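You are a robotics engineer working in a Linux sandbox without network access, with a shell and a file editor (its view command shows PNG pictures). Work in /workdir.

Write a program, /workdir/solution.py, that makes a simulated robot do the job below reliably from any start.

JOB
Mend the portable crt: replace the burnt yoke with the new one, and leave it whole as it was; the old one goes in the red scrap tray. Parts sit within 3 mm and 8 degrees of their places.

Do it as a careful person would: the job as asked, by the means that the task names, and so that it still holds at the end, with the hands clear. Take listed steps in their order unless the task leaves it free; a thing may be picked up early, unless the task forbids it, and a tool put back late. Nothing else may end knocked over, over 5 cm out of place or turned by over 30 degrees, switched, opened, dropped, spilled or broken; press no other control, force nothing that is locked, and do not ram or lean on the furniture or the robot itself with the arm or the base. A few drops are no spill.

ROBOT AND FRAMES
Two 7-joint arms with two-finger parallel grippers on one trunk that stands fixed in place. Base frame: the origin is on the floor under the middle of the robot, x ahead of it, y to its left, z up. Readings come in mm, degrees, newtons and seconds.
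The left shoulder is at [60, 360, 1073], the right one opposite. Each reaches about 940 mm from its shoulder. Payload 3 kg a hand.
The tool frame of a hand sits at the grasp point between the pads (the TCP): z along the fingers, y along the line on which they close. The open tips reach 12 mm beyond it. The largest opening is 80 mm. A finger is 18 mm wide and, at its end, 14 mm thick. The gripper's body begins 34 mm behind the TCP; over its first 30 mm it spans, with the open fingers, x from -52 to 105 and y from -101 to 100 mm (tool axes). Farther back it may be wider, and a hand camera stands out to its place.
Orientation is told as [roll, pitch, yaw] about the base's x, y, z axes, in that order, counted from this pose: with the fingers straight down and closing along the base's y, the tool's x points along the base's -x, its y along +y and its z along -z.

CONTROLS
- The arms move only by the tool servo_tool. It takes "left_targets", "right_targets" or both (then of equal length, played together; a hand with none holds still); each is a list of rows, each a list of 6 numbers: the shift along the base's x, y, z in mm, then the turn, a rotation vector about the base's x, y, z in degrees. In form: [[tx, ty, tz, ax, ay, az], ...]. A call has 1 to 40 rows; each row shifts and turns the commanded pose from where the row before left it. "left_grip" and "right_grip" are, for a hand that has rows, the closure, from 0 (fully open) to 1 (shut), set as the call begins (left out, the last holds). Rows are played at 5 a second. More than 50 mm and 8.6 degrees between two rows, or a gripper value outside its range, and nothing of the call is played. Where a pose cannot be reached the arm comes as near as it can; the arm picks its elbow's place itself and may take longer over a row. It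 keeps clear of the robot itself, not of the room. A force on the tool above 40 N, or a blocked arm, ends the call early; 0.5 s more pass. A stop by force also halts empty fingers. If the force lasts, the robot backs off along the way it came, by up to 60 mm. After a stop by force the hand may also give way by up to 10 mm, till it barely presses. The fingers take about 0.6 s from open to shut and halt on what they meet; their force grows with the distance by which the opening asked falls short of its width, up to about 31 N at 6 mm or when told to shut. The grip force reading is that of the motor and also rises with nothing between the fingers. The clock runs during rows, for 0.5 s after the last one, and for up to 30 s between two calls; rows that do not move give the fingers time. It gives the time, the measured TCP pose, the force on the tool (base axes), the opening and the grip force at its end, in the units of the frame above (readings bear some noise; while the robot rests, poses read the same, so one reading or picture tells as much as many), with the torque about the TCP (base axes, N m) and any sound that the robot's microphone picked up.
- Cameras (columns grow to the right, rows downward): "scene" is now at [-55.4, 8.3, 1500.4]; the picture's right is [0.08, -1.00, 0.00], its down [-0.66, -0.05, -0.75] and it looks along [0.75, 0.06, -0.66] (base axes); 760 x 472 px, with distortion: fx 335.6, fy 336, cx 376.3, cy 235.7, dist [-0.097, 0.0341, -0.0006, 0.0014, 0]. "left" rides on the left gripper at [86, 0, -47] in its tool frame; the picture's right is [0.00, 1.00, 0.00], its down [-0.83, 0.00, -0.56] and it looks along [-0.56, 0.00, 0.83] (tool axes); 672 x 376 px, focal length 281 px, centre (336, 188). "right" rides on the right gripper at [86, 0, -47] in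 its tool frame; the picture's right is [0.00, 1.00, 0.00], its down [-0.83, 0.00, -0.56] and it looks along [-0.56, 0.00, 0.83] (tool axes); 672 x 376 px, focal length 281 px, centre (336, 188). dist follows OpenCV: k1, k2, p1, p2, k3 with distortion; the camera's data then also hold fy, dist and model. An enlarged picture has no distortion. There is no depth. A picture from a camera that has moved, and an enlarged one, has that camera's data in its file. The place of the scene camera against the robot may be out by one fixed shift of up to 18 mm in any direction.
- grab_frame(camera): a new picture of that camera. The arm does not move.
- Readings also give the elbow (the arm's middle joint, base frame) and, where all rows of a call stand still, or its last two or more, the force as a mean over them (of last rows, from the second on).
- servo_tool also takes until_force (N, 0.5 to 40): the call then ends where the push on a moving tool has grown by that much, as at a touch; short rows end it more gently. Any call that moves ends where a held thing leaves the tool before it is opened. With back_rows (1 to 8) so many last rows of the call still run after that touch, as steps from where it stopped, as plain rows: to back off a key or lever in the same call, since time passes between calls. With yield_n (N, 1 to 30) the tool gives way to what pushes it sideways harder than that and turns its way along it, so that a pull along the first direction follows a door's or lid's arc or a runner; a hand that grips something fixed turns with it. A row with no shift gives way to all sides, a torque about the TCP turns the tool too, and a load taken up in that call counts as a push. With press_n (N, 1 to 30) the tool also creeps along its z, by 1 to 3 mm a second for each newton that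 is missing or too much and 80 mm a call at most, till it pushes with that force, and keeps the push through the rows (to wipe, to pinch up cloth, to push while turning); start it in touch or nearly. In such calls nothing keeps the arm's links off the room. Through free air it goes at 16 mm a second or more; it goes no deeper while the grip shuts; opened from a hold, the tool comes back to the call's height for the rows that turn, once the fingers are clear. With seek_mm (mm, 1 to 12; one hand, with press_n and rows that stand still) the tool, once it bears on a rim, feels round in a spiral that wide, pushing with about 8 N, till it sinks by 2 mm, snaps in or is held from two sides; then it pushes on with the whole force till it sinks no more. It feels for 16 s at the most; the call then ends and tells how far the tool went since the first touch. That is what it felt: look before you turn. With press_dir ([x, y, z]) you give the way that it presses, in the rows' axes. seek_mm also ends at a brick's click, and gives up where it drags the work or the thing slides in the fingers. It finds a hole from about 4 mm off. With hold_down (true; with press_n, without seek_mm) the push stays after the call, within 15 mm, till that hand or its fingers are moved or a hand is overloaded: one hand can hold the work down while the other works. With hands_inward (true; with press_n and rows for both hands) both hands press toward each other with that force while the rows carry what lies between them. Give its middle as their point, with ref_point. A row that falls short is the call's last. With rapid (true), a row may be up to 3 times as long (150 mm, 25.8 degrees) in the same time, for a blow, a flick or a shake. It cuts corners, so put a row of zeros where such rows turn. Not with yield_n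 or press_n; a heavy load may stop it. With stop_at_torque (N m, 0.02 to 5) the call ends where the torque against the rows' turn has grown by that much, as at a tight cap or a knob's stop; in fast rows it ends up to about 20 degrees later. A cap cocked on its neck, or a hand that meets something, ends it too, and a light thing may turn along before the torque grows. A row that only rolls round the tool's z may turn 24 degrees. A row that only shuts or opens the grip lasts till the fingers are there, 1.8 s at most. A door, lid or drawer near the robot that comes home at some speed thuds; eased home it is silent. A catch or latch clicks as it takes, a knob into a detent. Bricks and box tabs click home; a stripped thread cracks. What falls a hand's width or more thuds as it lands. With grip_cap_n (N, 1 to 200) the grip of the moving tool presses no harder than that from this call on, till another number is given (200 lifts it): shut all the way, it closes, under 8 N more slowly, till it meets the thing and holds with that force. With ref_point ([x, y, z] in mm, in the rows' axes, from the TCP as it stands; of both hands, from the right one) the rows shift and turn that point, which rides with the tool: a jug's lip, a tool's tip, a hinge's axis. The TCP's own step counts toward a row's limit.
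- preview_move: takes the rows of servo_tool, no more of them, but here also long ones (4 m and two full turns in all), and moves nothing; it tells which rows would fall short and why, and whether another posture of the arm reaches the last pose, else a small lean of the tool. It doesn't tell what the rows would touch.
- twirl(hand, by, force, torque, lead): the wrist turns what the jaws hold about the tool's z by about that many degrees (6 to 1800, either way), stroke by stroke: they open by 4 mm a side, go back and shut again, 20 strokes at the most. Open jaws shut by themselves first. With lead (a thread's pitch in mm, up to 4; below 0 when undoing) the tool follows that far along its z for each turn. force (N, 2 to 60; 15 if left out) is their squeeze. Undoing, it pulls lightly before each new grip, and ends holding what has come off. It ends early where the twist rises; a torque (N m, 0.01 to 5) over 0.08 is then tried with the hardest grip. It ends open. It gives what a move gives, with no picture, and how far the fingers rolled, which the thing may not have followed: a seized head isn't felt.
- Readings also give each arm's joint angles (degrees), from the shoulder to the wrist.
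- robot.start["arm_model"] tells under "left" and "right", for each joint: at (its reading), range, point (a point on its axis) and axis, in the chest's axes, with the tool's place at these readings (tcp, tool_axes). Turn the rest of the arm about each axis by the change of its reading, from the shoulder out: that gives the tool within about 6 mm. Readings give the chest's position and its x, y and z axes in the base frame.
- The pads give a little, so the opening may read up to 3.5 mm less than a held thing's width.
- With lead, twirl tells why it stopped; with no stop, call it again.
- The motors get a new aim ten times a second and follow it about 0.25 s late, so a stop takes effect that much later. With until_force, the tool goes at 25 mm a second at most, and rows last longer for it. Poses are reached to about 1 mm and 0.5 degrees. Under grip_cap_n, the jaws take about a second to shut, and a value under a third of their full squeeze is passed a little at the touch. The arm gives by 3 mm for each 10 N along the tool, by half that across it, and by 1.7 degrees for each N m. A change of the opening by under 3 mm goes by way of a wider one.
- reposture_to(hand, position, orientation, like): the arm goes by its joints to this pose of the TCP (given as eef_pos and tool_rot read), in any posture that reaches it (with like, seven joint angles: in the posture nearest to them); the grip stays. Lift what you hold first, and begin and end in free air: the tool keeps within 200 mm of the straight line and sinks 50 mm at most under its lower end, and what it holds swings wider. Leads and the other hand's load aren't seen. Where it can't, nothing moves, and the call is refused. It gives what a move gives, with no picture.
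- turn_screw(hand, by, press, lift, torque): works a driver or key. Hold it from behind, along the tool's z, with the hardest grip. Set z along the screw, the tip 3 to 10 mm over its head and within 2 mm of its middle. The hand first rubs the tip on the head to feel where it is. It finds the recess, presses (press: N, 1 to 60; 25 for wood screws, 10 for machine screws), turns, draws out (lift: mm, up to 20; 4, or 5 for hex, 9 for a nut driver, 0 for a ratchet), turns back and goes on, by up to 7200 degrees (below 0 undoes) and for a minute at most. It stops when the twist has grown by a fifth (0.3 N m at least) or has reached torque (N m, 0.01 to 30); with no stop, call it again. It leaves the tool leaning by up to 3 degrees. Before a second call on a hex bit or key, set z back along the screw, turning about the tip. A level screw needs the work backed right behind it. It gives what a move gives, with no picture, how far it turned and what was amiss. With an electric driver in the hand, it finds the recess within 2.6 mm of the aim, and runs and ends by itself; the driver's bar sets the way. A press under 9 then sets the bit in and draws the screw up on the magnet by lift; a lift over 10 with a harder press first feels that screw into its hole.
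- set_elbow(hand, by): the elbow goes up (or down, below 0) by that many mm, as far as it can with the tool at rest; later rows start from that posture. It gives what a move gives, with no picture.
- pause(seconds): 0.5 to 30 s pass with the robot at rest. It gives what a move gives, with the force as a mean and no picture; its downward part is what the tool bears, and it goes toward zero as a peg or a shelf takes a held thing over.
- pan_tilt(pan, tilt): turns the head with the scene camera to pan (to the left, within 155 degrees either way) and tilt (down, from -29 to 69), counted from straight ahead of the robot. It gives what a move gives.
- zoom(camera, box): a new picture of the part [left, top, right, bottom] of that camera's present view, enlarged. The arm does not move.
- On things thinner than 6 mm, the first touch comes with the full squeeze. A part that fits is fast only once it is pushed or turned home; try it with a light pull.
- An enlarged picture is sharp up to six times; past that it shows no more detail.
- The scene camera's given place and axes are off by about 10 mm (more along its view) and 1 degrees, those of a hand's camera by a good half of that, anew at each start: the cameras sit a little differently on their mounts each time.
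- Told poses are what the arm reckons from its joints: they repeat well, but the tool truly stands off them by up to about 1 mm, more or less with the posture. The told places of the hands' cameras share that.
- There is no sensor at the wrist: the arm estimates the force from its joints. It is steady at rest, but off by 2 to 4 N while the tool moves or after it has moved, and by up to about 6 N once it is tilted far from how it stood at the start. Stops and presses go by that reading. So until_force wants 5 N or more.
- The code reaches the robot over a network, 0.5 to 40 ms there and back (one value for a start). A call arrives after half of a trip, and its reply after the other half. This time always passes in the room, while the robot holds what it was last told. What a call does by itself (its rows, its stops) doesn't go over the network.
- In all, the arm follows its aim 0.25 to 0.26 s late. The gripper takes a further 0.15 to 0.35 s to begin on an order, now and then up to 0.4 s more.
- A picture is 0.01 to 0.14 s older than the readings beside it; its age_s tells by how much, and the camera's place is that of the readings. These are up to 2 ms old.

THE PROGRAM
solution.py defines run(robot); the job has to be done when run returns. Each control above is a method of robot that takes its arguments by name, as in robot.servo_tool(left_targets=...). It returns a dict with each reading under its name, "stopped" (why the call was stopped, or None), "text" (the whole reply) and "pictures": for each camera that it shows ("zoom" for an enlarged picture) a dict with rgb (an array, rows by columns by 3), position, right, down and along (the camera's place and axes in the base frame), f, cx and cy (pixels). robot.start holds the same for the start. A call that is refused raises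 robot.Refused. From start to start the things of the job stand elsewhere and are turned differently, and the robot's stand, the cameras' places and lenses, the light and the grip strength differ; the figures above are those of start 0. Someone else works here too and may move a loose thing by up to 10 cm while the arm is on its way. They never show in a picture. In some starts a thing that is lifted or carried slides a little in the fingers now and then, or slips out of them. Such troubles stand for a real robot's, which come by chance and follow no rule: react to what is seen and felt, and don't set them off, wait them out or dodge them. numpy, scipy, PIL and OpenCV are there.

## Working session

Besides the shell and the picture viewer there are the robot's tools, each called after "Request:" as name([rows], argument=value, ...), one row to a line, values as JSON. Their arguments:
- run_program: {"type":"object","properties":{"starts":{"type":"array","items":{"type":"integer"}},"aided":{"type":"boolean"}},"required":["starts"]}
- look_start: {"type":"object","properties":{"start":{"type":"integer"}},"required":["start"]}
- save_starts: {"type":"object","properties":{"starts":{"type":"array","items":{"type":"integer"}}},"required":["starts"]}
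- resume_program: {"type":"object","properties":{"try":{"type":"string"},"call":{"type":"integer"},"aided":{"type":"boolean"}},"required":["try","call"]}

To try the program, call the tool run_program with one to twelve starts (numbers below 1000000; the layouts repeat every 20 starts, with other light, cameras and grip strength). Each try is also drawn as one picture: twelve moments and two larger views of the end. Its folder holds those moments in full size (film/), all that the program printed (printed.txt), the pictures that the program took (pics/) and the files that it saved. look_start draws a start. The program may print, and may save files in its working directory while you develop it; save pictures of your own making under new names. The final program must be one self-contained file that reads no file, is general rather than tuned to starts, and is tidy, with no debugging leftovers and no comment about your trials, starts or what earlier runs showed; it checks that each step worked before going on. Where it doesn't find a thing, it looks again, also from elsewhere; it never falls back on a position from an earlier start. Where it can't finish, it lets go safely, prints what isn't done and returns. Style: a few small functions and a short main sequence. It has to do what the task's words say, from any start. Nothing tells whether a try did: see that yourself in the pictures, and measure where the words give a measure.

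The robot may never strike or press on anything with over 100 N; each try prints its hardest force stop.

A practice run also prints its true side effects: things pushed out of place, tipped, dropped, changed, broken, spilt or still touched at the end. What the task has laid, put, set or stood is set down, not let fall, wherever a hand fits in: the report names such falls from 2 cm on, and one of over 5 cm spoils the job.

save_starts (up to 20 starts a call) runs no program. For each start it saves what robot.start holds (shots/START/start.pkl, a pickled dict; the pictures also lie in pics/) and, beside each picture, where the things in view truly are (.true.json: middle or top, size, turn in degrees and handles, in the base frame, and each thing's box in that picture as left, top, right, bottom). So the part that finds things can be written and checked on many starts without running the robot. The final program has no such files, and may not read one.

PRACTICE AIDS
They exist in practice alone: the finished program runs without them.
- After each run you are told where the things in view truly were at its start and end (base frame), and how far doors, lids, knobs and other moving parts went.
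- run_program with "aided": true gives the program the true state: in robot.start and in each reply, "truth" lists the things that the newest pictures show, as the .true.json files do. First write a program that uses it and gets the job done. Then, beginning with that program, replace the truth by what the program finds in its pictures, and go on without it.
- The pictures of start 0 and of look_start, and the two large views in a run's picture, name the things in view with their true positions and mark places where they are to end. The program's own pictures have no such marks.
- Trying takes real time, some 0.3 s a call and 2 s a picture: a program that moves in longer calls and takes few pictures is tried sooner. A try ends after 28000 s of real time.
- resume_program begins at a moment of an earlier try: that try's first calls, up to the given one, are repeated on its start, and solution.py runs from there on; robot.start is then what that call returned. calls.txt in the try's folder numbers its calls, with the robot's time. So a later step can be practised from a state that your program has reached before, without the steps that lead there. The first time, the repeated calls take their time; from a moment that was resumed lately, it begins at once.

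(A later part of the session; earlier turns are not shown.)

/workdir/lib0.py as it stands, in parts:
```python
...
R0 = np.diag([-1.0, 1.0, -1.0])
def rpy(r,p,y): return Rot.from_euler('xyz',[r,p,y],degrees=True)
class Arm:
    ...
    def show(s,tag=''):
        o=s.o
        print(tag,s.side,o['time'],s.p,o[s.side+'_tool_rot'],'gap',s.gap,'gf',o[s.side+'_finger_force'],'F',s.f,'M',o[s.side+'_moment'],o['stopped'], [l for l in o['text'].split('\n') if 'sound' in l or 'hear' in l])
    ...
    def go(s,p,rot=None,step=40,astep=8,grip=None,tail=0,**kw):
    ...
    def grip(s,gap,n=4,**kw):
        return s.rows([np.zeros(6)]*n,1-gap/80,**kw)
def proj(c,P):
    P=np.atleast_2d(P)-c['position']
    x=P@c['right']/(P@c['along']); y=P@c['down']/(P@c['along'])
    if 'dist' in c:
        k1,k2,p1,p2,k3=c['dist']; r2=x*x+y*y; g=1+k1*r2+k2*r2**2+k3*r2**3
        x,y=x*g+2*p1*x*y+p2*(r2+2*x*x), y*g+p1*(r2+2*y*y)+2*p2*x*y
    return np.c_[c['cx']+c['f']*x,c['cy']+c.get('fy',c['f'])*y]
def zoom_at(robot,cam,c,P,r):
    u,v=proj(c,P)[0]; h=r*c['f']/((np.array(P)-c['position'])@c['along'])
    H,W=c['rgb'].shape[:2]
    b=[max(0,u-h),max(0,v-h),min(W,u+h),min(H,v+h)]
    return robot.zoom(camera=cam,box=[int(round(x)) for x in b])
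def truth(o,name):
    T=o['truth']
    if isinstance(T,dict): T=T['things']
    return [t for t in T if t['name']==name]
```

Request:
run_program(starts=[1], aided=true)

```text
start 1: the program ran to its end; ended at 29 s after 36 calls; force stops 0; side effects: none; picture: runs/002_start1/film.png
truly, at the start (base frame, mm): new yoke middle [506.0, 246.0, 771.0], turned -8.0 degrees; yoke wedge middle [557.0, -106.0, 853.0], turned -120.0 degrees; yoke wedge middle [655.0, -50.0, 853.0], turned 0.0 degrees; yoke wedge middle [557.0, 6.0, 853.0], turned 120.0 degrees; yellow magnet ring middle [586.0, -50.0, 927.0], turned -90.0 degrees; purple magnet ring middle [586.0, -50.0, 937.0], turned -90.0 degrees; white magnet ring middle [586.0, -50.0, 947.0], turned -90.0 degrees; neck clamp middle [590.0, -56.0, 917.0], turned -90.0 degrees; socket board middle [590.0, -50.0, 979.0], turned -90.0 degrees; burnt yoke middle [590.0, -50.0, 884.0], turned -90.0 degrees; scrap top [605.0, -322.0, 744.0], turned -96.0 degrees; yoke board middle [599.0, 244.0, 743.0], turned -89.0 degrees; tube leaflet middle [890.0, 321.0, 873.0], turned -90.0 degrees
truly, at the end (base frame, mm): new yoke middle [506.0, 246.0, 771.0], turned -8.0 degrees; yoke wedge middle [557.0, -106.0, 853.0], turned -120.0 degrees; yoke wedge middle [655.0, -50.0, 853.0], turned 0.0 degrees; yoke wedge middle [557.0, 6.0, 853.0], turned 120.0 degrees; yellow magnet ring middle [586.0, -50.0, 927.0], turned -90.0 degrees; purple magnet ring middle [586.0, -50.0, 937.0], turned -90.0 degrees; white magnet ring middle [586.0, -50.0, 947.0], turned -90.0 degrees; neck clamp middle [590.0, -56.0, 917.0], turned -90.0 degrees; socket board middle [590.0, -50.0, 979.0], turned -90.0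 degrees; burnt yoke middle [590.0, -50.0, 884.0], turned -90.0 degrees; scrap top [605.0, -322.0, 744.0], turned -96.0 degrees; portable tube middle [590.0, -50.0, 862.0], turned -90.0 degrees; tube mat middle [590.0, -50.0, 744.0], turned -90.0 degrees; red scrap tray middle [605.0, -322.0, 756.0], turned -96.0 degrees; yoke board middle [599.0, 244.0, 743.0], turned -89.0 degrees
, 54.0, 29.0], 'yaw': -90.0, 'tilt': 0, 'foot_top_z': [964.0, 993.0]}, {'name': 'burnt yoke', 'centre': [590.0, -50.0, 884.0], 'size': [106.0, 106.0, 54.0], 'yaw': -90.0, 'tilt': 0, 'foot_top_z': [857.0, 912.0]}, {'name': 'scrap', 'top': [605.0, -322.0, 744.0], 'size': [164.0, 154.0], 'yaw': -96.0}, {'name': 'yoke board', 'centre': [599.0, 244.0, 743.0], 'size': [150.0, 150.0, 6.0], 'yaw': -89.0, 'tilt': 0, 'foot_top_z': [740.0, 746.0]}, {'name': 'tube leaflet', 'centre': [890.0, 321.0, 873.0], 'size': [420.0, 193.0, 265.0], 'yaw': -90.0, 'tilt': 0, 'foot_top_z': [740.0, 1005.0]}]
3.31 times; it has an f, cx and cy of its own
{'position': array([ -62. ,   -9. , 1490.3]), 'right': array([-0.0873, -0.9962,  0.    ]), 'down': array([-0.7272,  0.0637, -0.6835]), 'along': array([ 0.6809, -0.0597, -0.7299]), 'f': 1357.7, 'cx': 953.5, 'cy': 557.6, 'age_s': 0.107, 'rgb': (473, 760, 3)}
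time: 2.0
left_eef_pos: [759.7, 320.3, 1040.0]
left_tool_rot: [0.1, -19.9, -0.1]
left_wrist_force: [-0.1, -1.9, -0.5]
left_moment: [0.22, 0.0, 0.04]
left_finger_gap: 80.0
left_finger_force: 0.1
left_joint angles: [2.2, 19.0, 1.3, 104.1, -2.7, 37.1, 5.1]
left_elbow: [241.0, 351.1, 1345.0]
right_eef_pos: [575.9, -376.6, 1229.5]
right_tool_rot: [0.0, 0.0, 0.0]
right_wrist_force: [-0.3, -0.8, 0.3]
right_moment: [0.12, -0.11, -0.23]
right_finger_gap: 80.0
right_finger_force: 0.1
right_joint angles: [-0.3, -8.1, -1.4, 104.5, -0.2, 83.6, -1.7]
right_elbow: [96.7, -362.2, 1397.1]
left joints allow a turn about the tool's z of: [240.0, -120.0]
chest position: [0.3, 0.3, 1073.0]
chest axes: [[1.0, 0.0, -0.0001], [0.0, 1.0, 0.0], [0.0001, 0.0, 1.0]]
head pan, tilt: [-5.0, 46.9] dict_keys(['stopped', 'text', 'time', 'left_eef_pos', 'left_tool_rot', 'left_wrist_force', 'left_moment', 'left_finger_gap', 'left_finger_force', 'left_joint angles', 'left_elbow', 'right_eef_pos', 'right_tool_rot', 'right_wrist_force', 'right_moment', 'right_finger_gap', 'right_finger_force', 'right_joint angles', 'right_elbow', "left joints allow a turn about the tool's z of", 'chest position', 'chest axes', 'head pan, tilt', 'truth', 'pictures']) dict_keys([])
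 right 12.6 [ 519.9  -49.6 1013.4] [-0.3, -25.1, 0.2] gap 80.0 gf 0.1 F [-1.2 -0.6  0.2] M [-0.12, -0.21, -0.15] None []
 right 19.5 [ 590.2   19.4 1015. ] [-0.2, -24.9, -89.9] gap 80.0 gf 0.1 F [-0.3 -2.3  2.1] M [0.39, -0.07, -0.1] None []
 right 27.6 [ 589.6 -119.1 1013.7] [-0.2, -24.9, 90.2] gap 80.0 gf 0.1 F [-0.2  1.3  0.8] M [-0.1, -0.07, -0.23] None []
```

```bash
cd /workdir; ls runs runs/002_start1 runs/002_start1/pics; cat runs/002_start1/calls.txt | cut -c1-150 | head -10
cat > mont.py <<'EOF'
import sys
from PIL import Image
# mont.py out ncols maxw files...
out,nc,w=sys.argv[1],int(sys.argv[2]),int(sys.argv[3]); ims=[Image.open(f).convert('RGB') for f in sys.argv[4:]]
ims=[i.resize((w,int(i.height*w/i.width)),Image.LANCZOS) if i.width>w else i for i in ims]
w=max(i.width for i in ims)
rows=[ims[i:i+nc] for i in range(0,len(ims),nc)]
W=Image.new('RGB',(w*nc,sum(max(i.height for i in r) for r in rows))); y=0
for r in rows:
    for k,i in enumerate(r): W.paste(i,(k*w,y))
    y+=max(i.height for i in r)
W.save(out)
EOF
```

```text
runs:
002_start1

runs/002_start1:
calls.txt
film
film.png
pics
printed.txt
solution.py

runs/002_start1/pics:
000_left.json
000_left.png
000_right.json
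000_right.png
000_scene.json
000_scene.png
001_zoom.json
001_zoom.png
002_zoom.json
002_zoom.png
003_zoom.json
003_zoom.png
005_left.json
005_left.png
006_zoom.json
006_zoom.png
007_zoom.json
007_zoom.png
008_zoom.json
008_zoom.png
009_zoom.json
009_zoom.png
013_left.json
013_left.png
014_zoom.json
014_zoom.png
021_right.json
021_right.png
022_zoom.json
022_zoom.png
023_zoom.json
023_zoom.png
029_right.json
029_right.png
030_zoom.json
030_zoom.png
031_zoom.json
031_zoom.png
037_right.json
037_right.png
038_zoom.json
038_zoom.png
039_zoom.json
039_zoom.png
1 0.1 s zoom
2 0.1 s zoom
3 0.1 s zoom
4 2.0 s servo_tool
5 2.0 s grab_frame
6 2.1 s zoom
7 2.1 s zoom
8 2.1 s zoom
9 2.2 s zoom
10 3.7 s servo_tool
```

View /workdir/runs/002_start1/film.png

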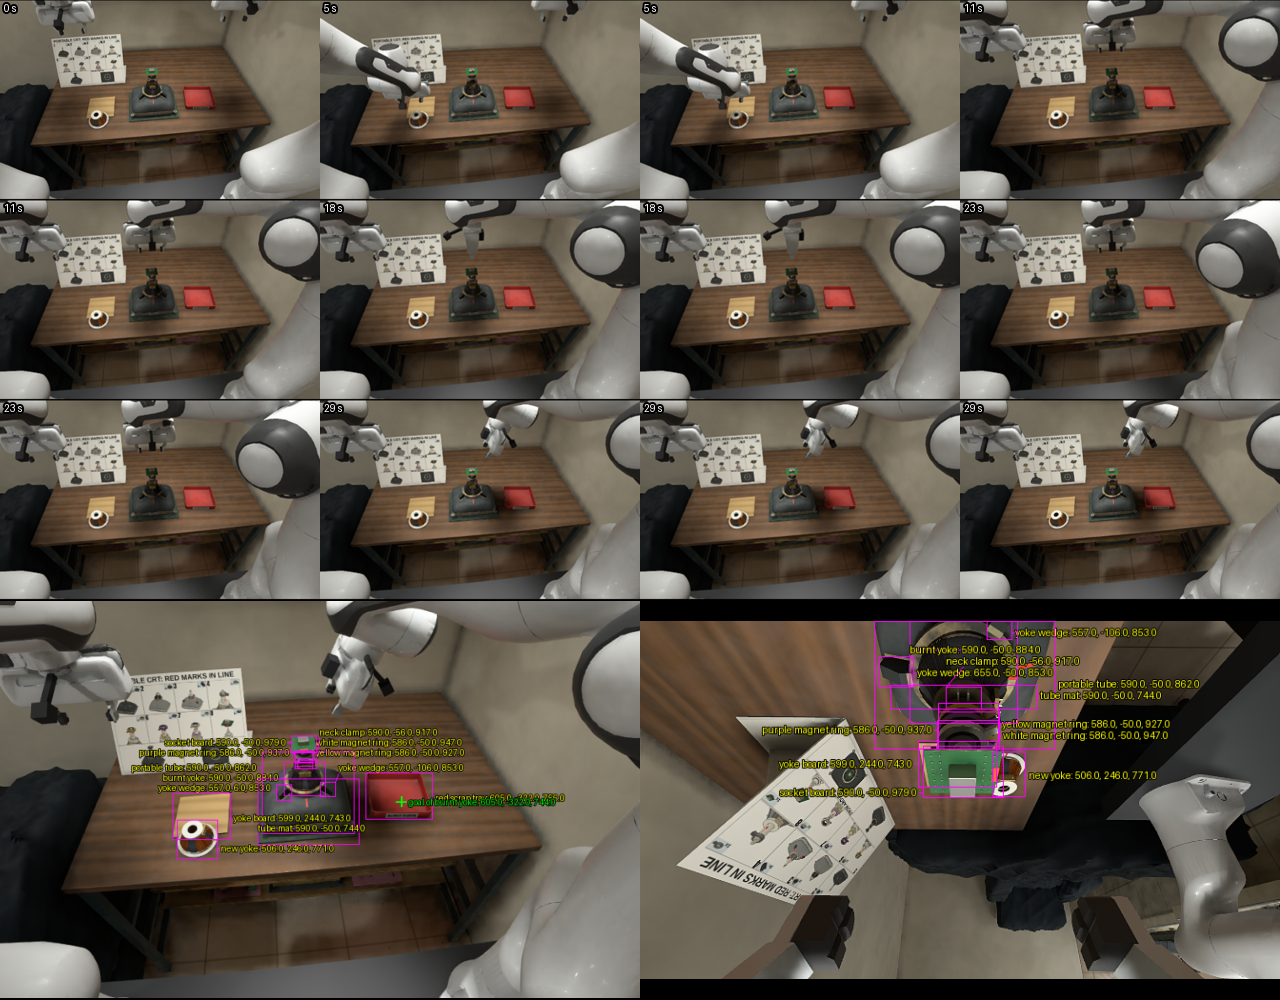

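```bash
cd /workdir; P=runs/002_start1/pics; python3 mont.py tmp/a.png 2 800 $P/001_zoom.png $P/002_zoom.png $P/003_zoom.png $P/014_zoom.png $P/005_left.png $P/013_left.png; python3 mont.py tmp/b.png 3 700 $P/02[123]_*.png $P/029_*.png $P/03[01789]_*.png;  python3 mont.py tmp/c.png 2 700 $P/00[6789]_*.png
```

```text
(no output)
```

View /workdir/tmp/a.png

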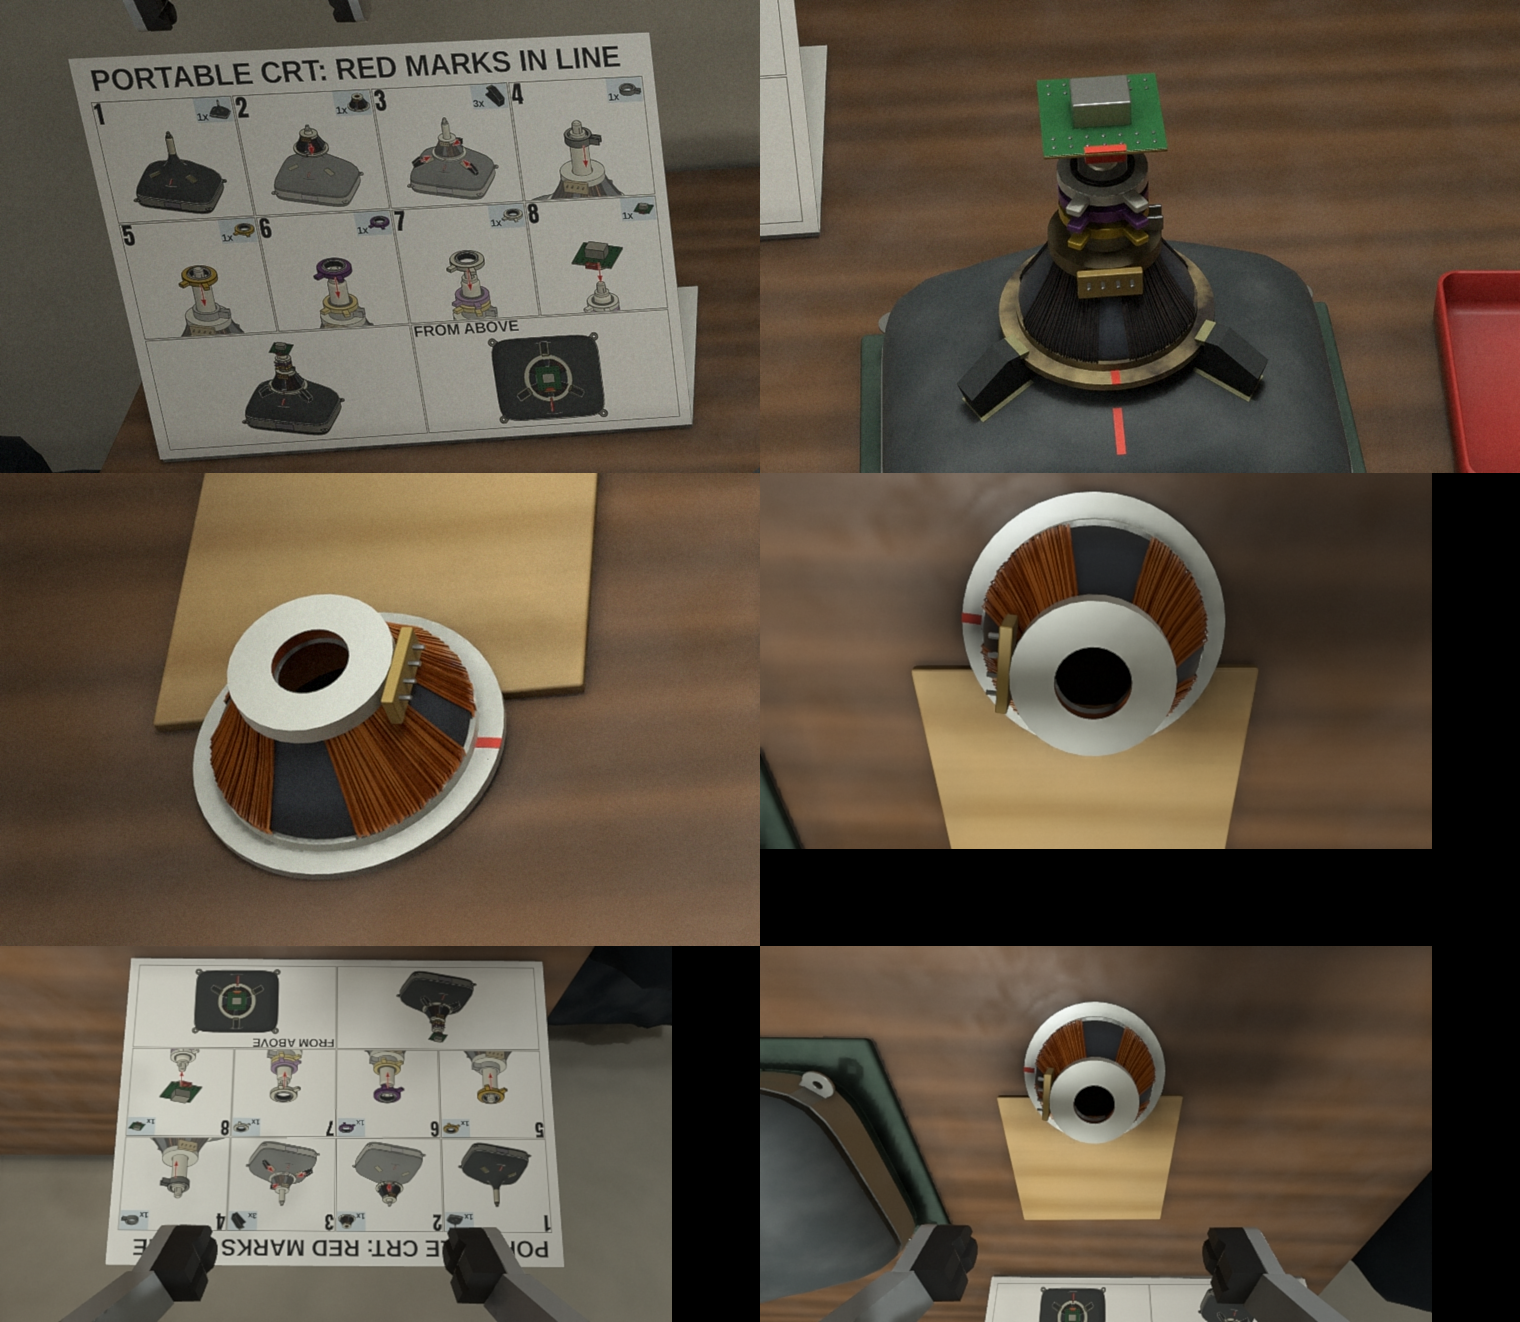

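View /workdir/tmp/b.png

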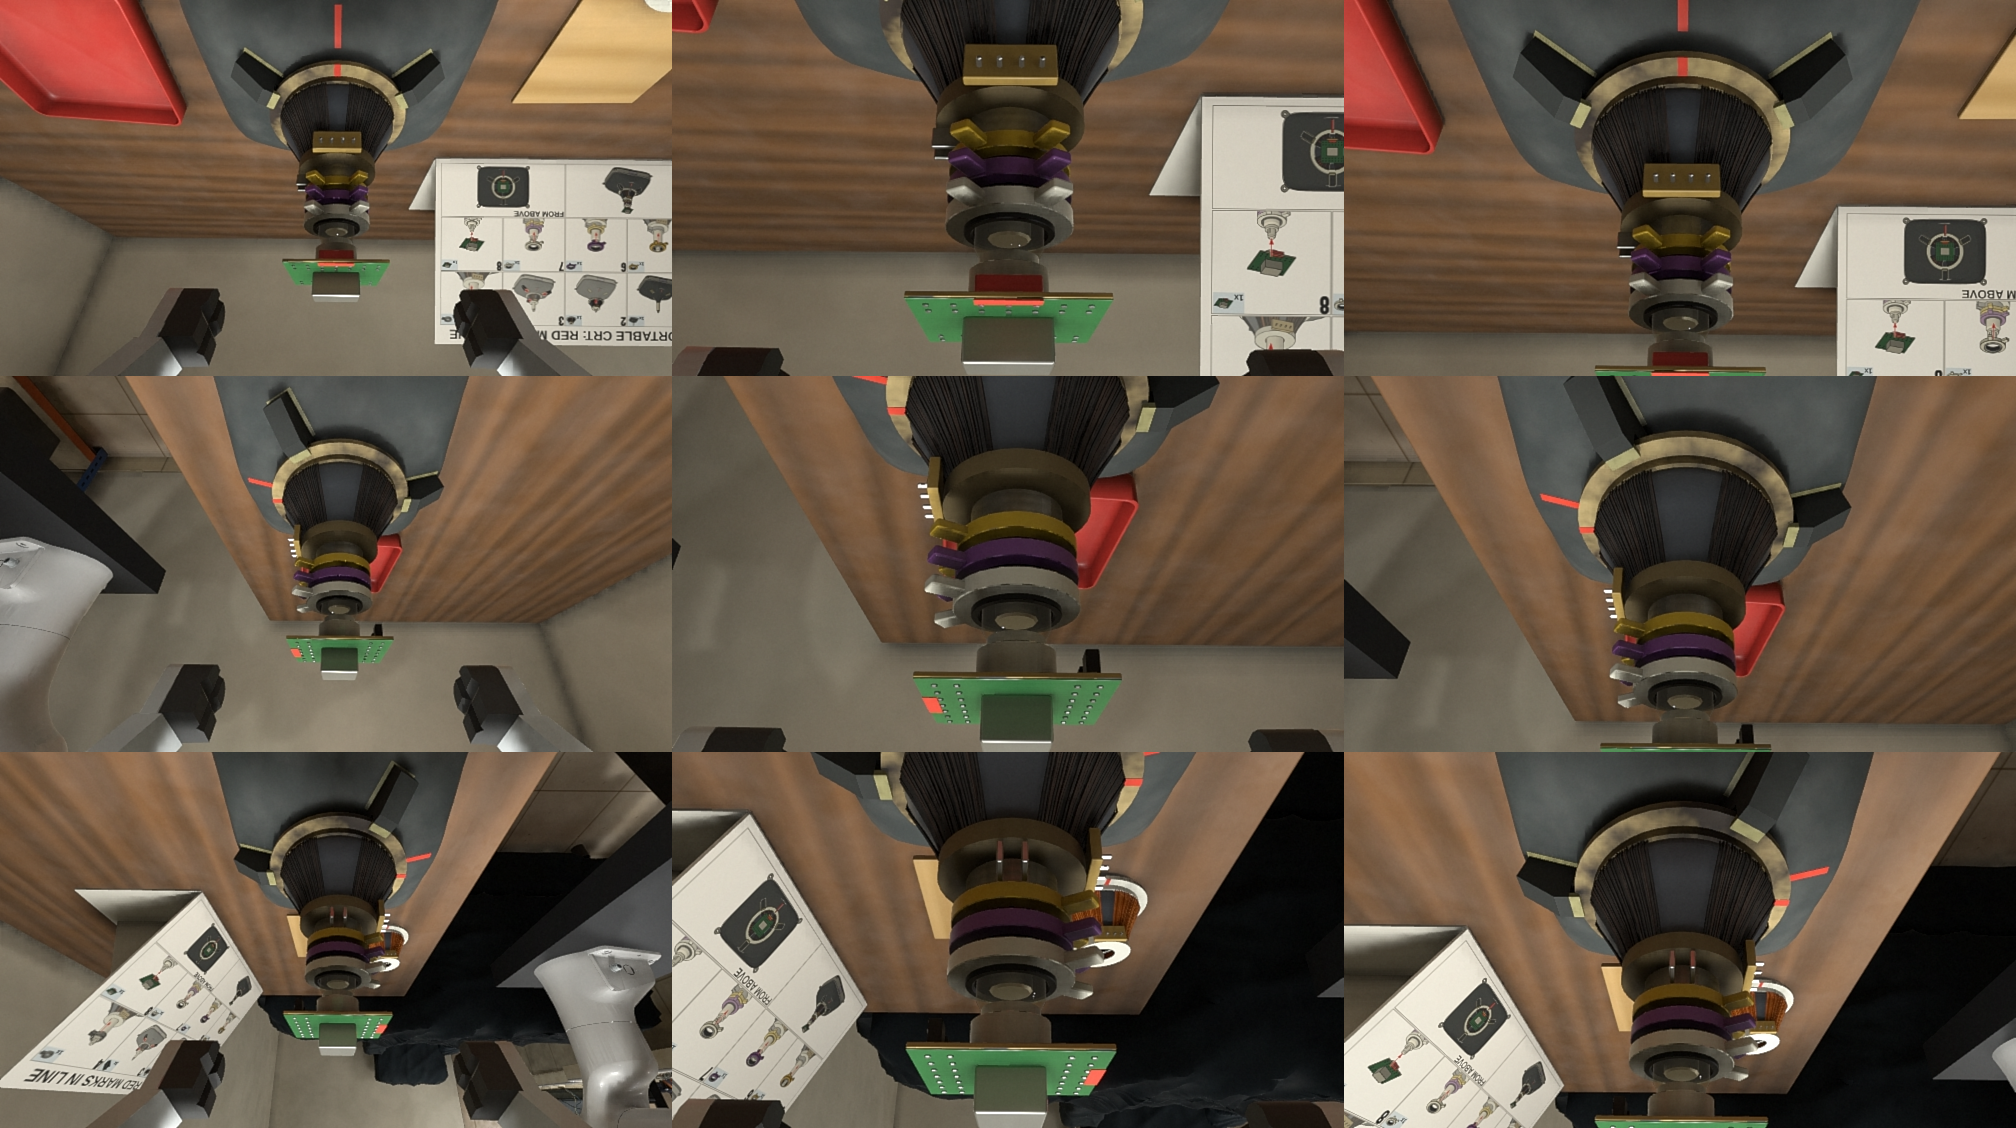

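View /workdir/tmp/c.png

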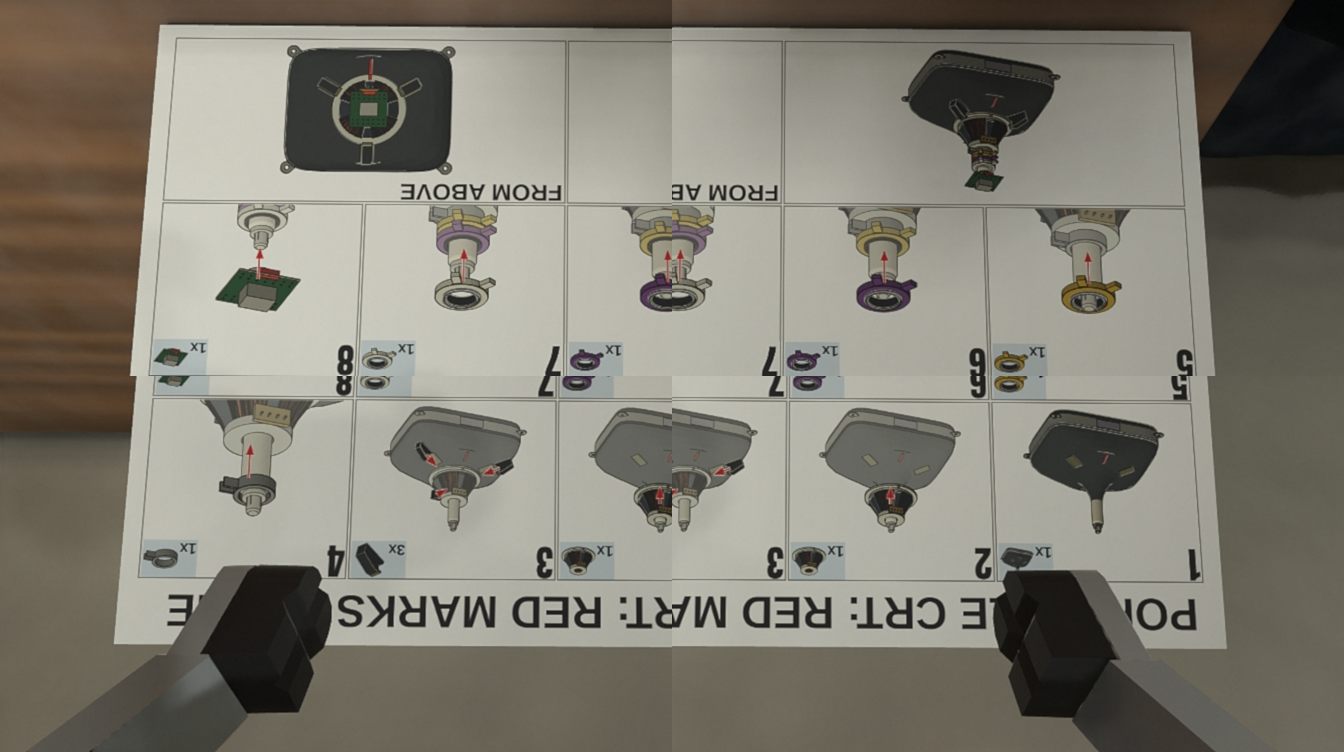

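```bash
cd /workdir; cat >> lib0.py <<'EOF'
CAM=np.array([86,0,-47.])
def tcp_for_cam(cp,rot): return np.array(cp)-rot.apply(R0@CAM)
EOF
cat lib0.py > solution.py; cat >> solution.py <<'EOF'
def run(robot):
    L=Arm(robot,'left'); R=Arm(robot,'right')
    C=np.array(truth(robot.start,'burnt yoke')[0]['centre']); N=np.array(truth(robot.start,'new yoke')[0]['centre']); C[2]=0
    o=L.go([760,320,1040],rpy(0,-20,0))
    robot.zoom(camera='left',box=[235,195,345,290])
    robot.zoom(camera='left',box=[125,195,235,290])
    robot.zoom(camera='left',box=[125,100,235,190])
    robot.zoom(camera='left',box=[440,195,550,290])
    L.go([600,350,1150],rpy(0,0,0))
    r=rpy(0,-55.7,90)
    R.go(tcp_for_cam(C+[0,-200,1050],r),r); R.show()
    R.go(tcp_for_cam(C+[0,-200,935],r),r); R.show()
    c=robot.grab_frame(camera='right')['pictures']['right']; zoom_at(robot,'right',c,C+[0,0,925],32); zoom_at(robot,'right',c,C+[0,0,970],30)
    R.go(tcp_for_cam(C+[65,-200,865],r),r); R.show()
    c=robot.grab_frame(camera='right')['pictures']['right']; zoom_at(robot,'right',c,C+[65,0,855],25); zoom_at(robot,'right',c,C+[0,0,880],50)
    R.go(R.cp+[0,0,200]); r=rpy(0,-55.7,0)
    R.go(tcp_for_cam(C+[-200,0,1050],r),r); R.show()
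    R.go(tcp_for_cam(C+[-200,0,935],r),r); R.show()
    c=robot.grab_frame(camera='right')['pictures']['right']; zoom_at(robot,'right',c,C+[0,0,925],32); zoom_at(robot,'right',c,C+[0,0,970],30)
    R.go(R.cp+[0,0,100]); r=rpy(0,0,60); u=np.array([-.5,-.866,0])
    R.go(C+u*65+[0,0,1050],r); 
    R.go(C+u*65+[0,0,980],r); R.show()
    c=robot.grab_frame(camera='right')['pictures']['right']; zoom_at(robot,'right',c,C+u*65+[0,0,853],25)
EOF
```

```text
(no output)
```

Request:
run_program(starts=[1], aided=true)

```text
start 1: the program ran to its end; ended at 20 s after 26 calls; force stops 0; side effects: none; picture: runs/003_start1/film.png
truly, at the start (base frame, mm): new yoke middle [506.0, 246.0, 771.0], turned -8.0 degrees; yoke wedge middle [557.0, -106.0, 853.0], turned -120.0 degrees; yoke wedge middle [655.0, -50.0, 853.0], turned 0.0 degrees; yoke wedge middle [557.0, 6.0, 853.0], turned 120.0 degrees; yellow magnet ring middle [586.0, -50.0, 927.0], turned -90.0 degrees; purple magnet ring middle [586.0, -50.0, 937.0], turned -90.0 degrees; white magnet ring middle [586.0, -50.0, 947.0], turned -90.0 degrees; neck clamp middle [590.0, -56.0, 917.0], turned -90.0 degrees; socket board middle [590.0, -50.0, 979.0], turned -90.0 degrees; burnt yoke middle [590.0, -50.0, 884.0], turned -90.0 degrees; scrap top [605.0, -322.0, 744.0], turned -96.0 degrees; yoke board middle [599.0, 244.0, 743.0], turned -89.0 degrees; tube leaflet middle [890.0, 321.0, 873.0], turned -90.0 degrees
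truly, at the end (base frame, mm): new yoke middle [506.0, 246.0, 771.0], turned -8.0 degrees; yoke wedge middle [557.0, -106.0, 853.0], turned -120.0 degrees; yoke wedge middle [655.0, -50.0, 853.0], turned 0.0 degrees; yoke wedge middle [557.0, 6.0, 853.0], turned 120.0 degrees; yellow magnet ring middle [586.0, -50.0, 927.0], turned -90.0 degrees; purple magnet ring middle [586.0, -50.0, 937.0], turned -90.0 degrees; white magnet ring middle [586.0, -50.0, 947.0], turned -90.0 degrees; neck clamp middle [590.0, -56.0, 917.0], turned -90.0 degrees; socket board middle [590.0, -50.0, 979.0], turned -90.0 degrees; burnt yoke middle [590.0, -50.0, 884.0], turned -90.0 degrees; scrap top [605.0, -322.0, 744.0], turned -96.0 degrees; portable tube middle [590.0, -50.0, 862.0], turned -90.0 degrees; tube mat middle [590.0, -50.0, 744.0], turned -90.0 degrees; red scrap tray middle [605.0, -322.0, 756.0], turned -96.0 degrees; yoke board middle [599.0, 244.0, 743.0], turned -89.0 degrees; tube leaflet middle [890.0, 321.0, 873.0], turned -90.0 degrees
 right 7.5 [ 590.  -162.  1094.6] [-0.1, -55.6, 90.0] gap 80.0 gf 0.0 F [0.8 0.2 0.5] M [-0.1, 0.08, -0.19] None []
 right 8.6 [ 589.7 -162.   980. ] [-0.2, -55.8, 90.0] gap 80.0 gf 0.1 F [-0.4  1.   0.7] M [-0.05, 0.03, -0.25] None []
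 right 10.0 [ 655.3 -161.5  909. ] [0.1, -55.6, 89.8] gap 80.0 gf 0.0 F [-0.8  1.2  0.5] M [-0.08, -0.07, -0.07] None []
 right 15.0 [ 477.3  -49.5 1094.6] [0.1, -55.9, -0.5] gap 80.0 gf 0.1 F [-0.8  0.3  0.9] M [-0.19, -0.09, -0.12] None []
 right 16.3 [477.7 -49.4 980.1] [-0.1, -55.8, 0.1] gap 80.0 gf 0.1 F [-2.3  1.   1. ] M [-0.16, -0.07, -0.14] None []
 right 20.0 [509.8 -74.  995.5] [-8.6, -33.8, 29.0] gap 80.0 gf 0.0 F [ 0.  -0.1  1.2] M [-0.15, 0.01, -0.14] None []
```

```bash
cd /workdir; P=runs/003_start1/pics; ls $P | grep png | tr '\n' ' '; tail -8 runs/003_start1/calls.txt
cat > grid.py <<'EOF'
import json,sys,numpy as np,cv2
from lib0 import proj
def load(f):
    c=json.load(open(f.replace('.png','.json'))); c={k:(np.array(v) if isinstance(v,list) else v) for k,v in c.items()}
    c['rgb']=cv2.imread(f)[:,:,::-1].copy(); return c
def grid(f,O,a,b,step=5,S=1.5,gamma=0.6):
    c=load(f); im=((c['rgb'][:,:,::-1]/255.)**gamma*255).astype(np.uint8); im=cv2.resize(im,None,fx=S,fy=S,interpolation=cv2.INTER_CUBIC)[::-1,::-1].copy(); H,W=im.shape[:2]
    O,a,b=map(np.array,(O,a,b))
    def px(P): u=proj(c,P)[0]*S; return (int(W-1-u[0]),int(H-1-u[1]))
    for i in range(-100,101,step):
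        for j in range(740,1010,step):
            p=px(O+a*i+b*j)
            if 0<=p[0]<W and 0<=p[1]<H:
                cv2.circle(im,p,1,(0,255,0),-1)
                if i%(2*step)==0 and j%(2*step)==0: cv2.putText(im,f'{i},{j}',p,0,0.35,(0,255,255))
    return im
EOF
```

```text
000_left.png 000_right.png 000_scene.png 002_zoom.png 003_zoom.png 004_zoom.png 005_zoom.png 010_right.png 011_zoom.png 012_zoom.png 014_right.png 015_zoom.png 016_zoom.png 021_right.png 022_zoom.png 023_zoom.png 027_right.png 028_zoom.png 19 16.3 s grab_frame
20 16.4 s zoom
21 16.4 s zoom
22 17.5 s servo_tool
23 19.0 s servo_tool
24 20.0 s servo_tool
25 20.0 s grab_frame
26 20.0 s zoom
```

```bash
cd /workdir; P=runs/003_start1/pics; python3 mont.py tmp/a.png 2 700 $P/00[2345]_zoom.png $P/027_right.png $P/028_zoom.png
python3 -c "
from grid import *
P='runs/003_start1/pics/'
O=[590,-50,0];z=[0,0,1]
a=[grid(P+f+'_zoom.png',O,[1,0,0],z,S=1.4) for f in ['011','012','015','016']]+[grid(P+f+'_zoom.png',O,[0,1,0],z,S=1.4) for f in ['022','023']]
cv2.imwrite('tmp/b.png',np.vstack([np.hstack(a[i:i+2]) for i in (0,2,4)]))
"
```

```text
(no output)
```

View /workdir/tmp/a.png

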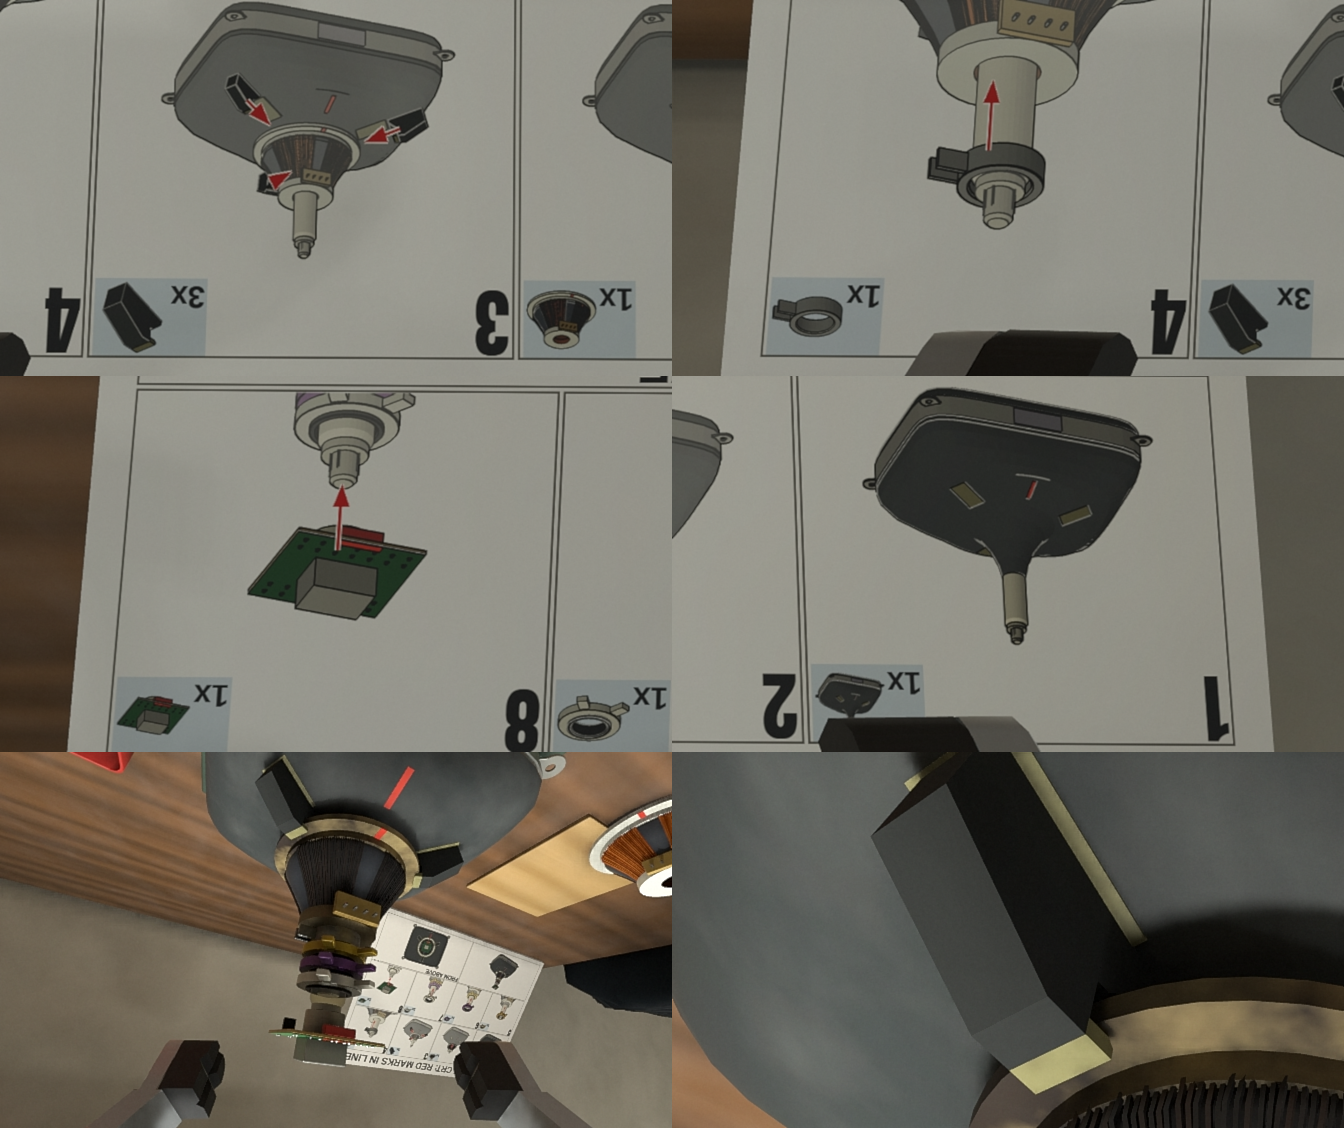

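View /workdir/tmp/b.png

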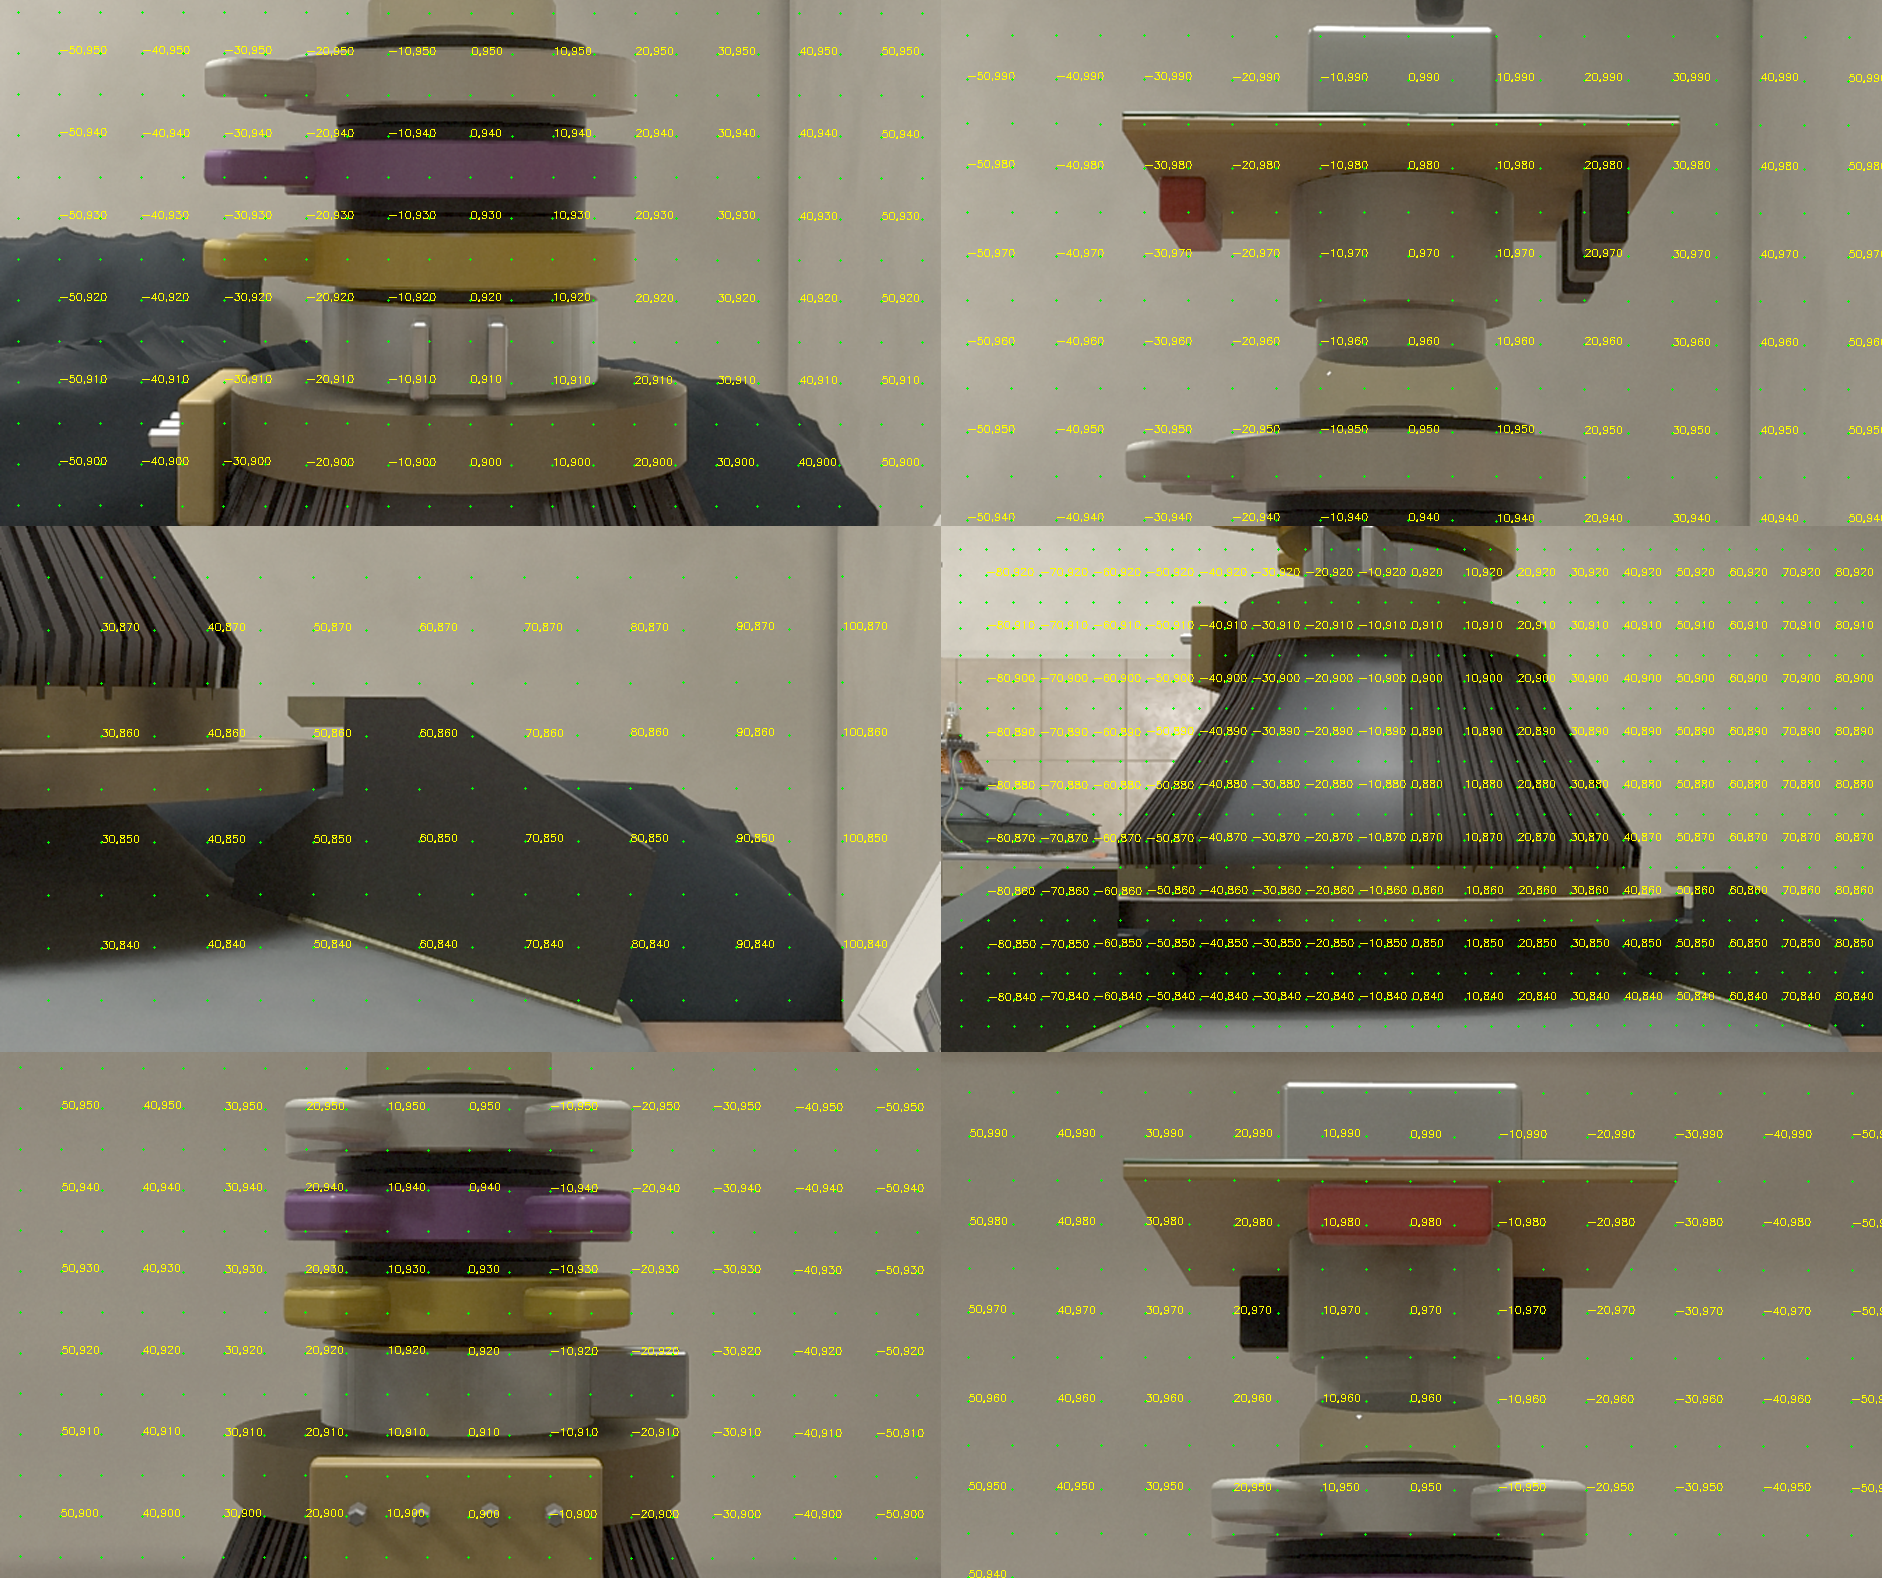

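```bash
cd /workdir; cat lib0.py > solution.py; cat >> solution.py <<'EOF'
def run(robot):
    L=Arm(robot,'left'); R=Arm(robot,'right')
    R.go([500,-150,1150]); R.show()
    r=rpy(0,-55.7,-90)
    o=L.go(tcp_for_cam([480,250,1190],r),r); L.show(); print(o['text'][:300])
    R.grip(42); R.show()
    c=robot.grab_frame(camera='left')['pictures']['left']; zoom_at(robot,'left',c,[480,-150,1210],85)
    R.go([500,-150,1150],rpy(0,0,90)); R.show()
    zoom_at(robot,'left',c,[500,-150,1200],75)
    R.go([500,-150,1150],rpy(0,0,0)); R.show()
    print(robot.preview_move(right_targets=[[0,0,0,0,0,180],[0,0,0,0,-45,0],[90,100,-150,0,0,0]])['text'])
    print(robot.preview_move(right_targets=[[0,0,0,0,0,-180],[0,0,0,0,-45,0],[90,100,-150,0,0,0]]))
    o=robot.reposture_to(hand='right',position=[550,-200,1100],orientation=[0,45,180]); print(o['text'])
EOF
```

```text
(no output)
```

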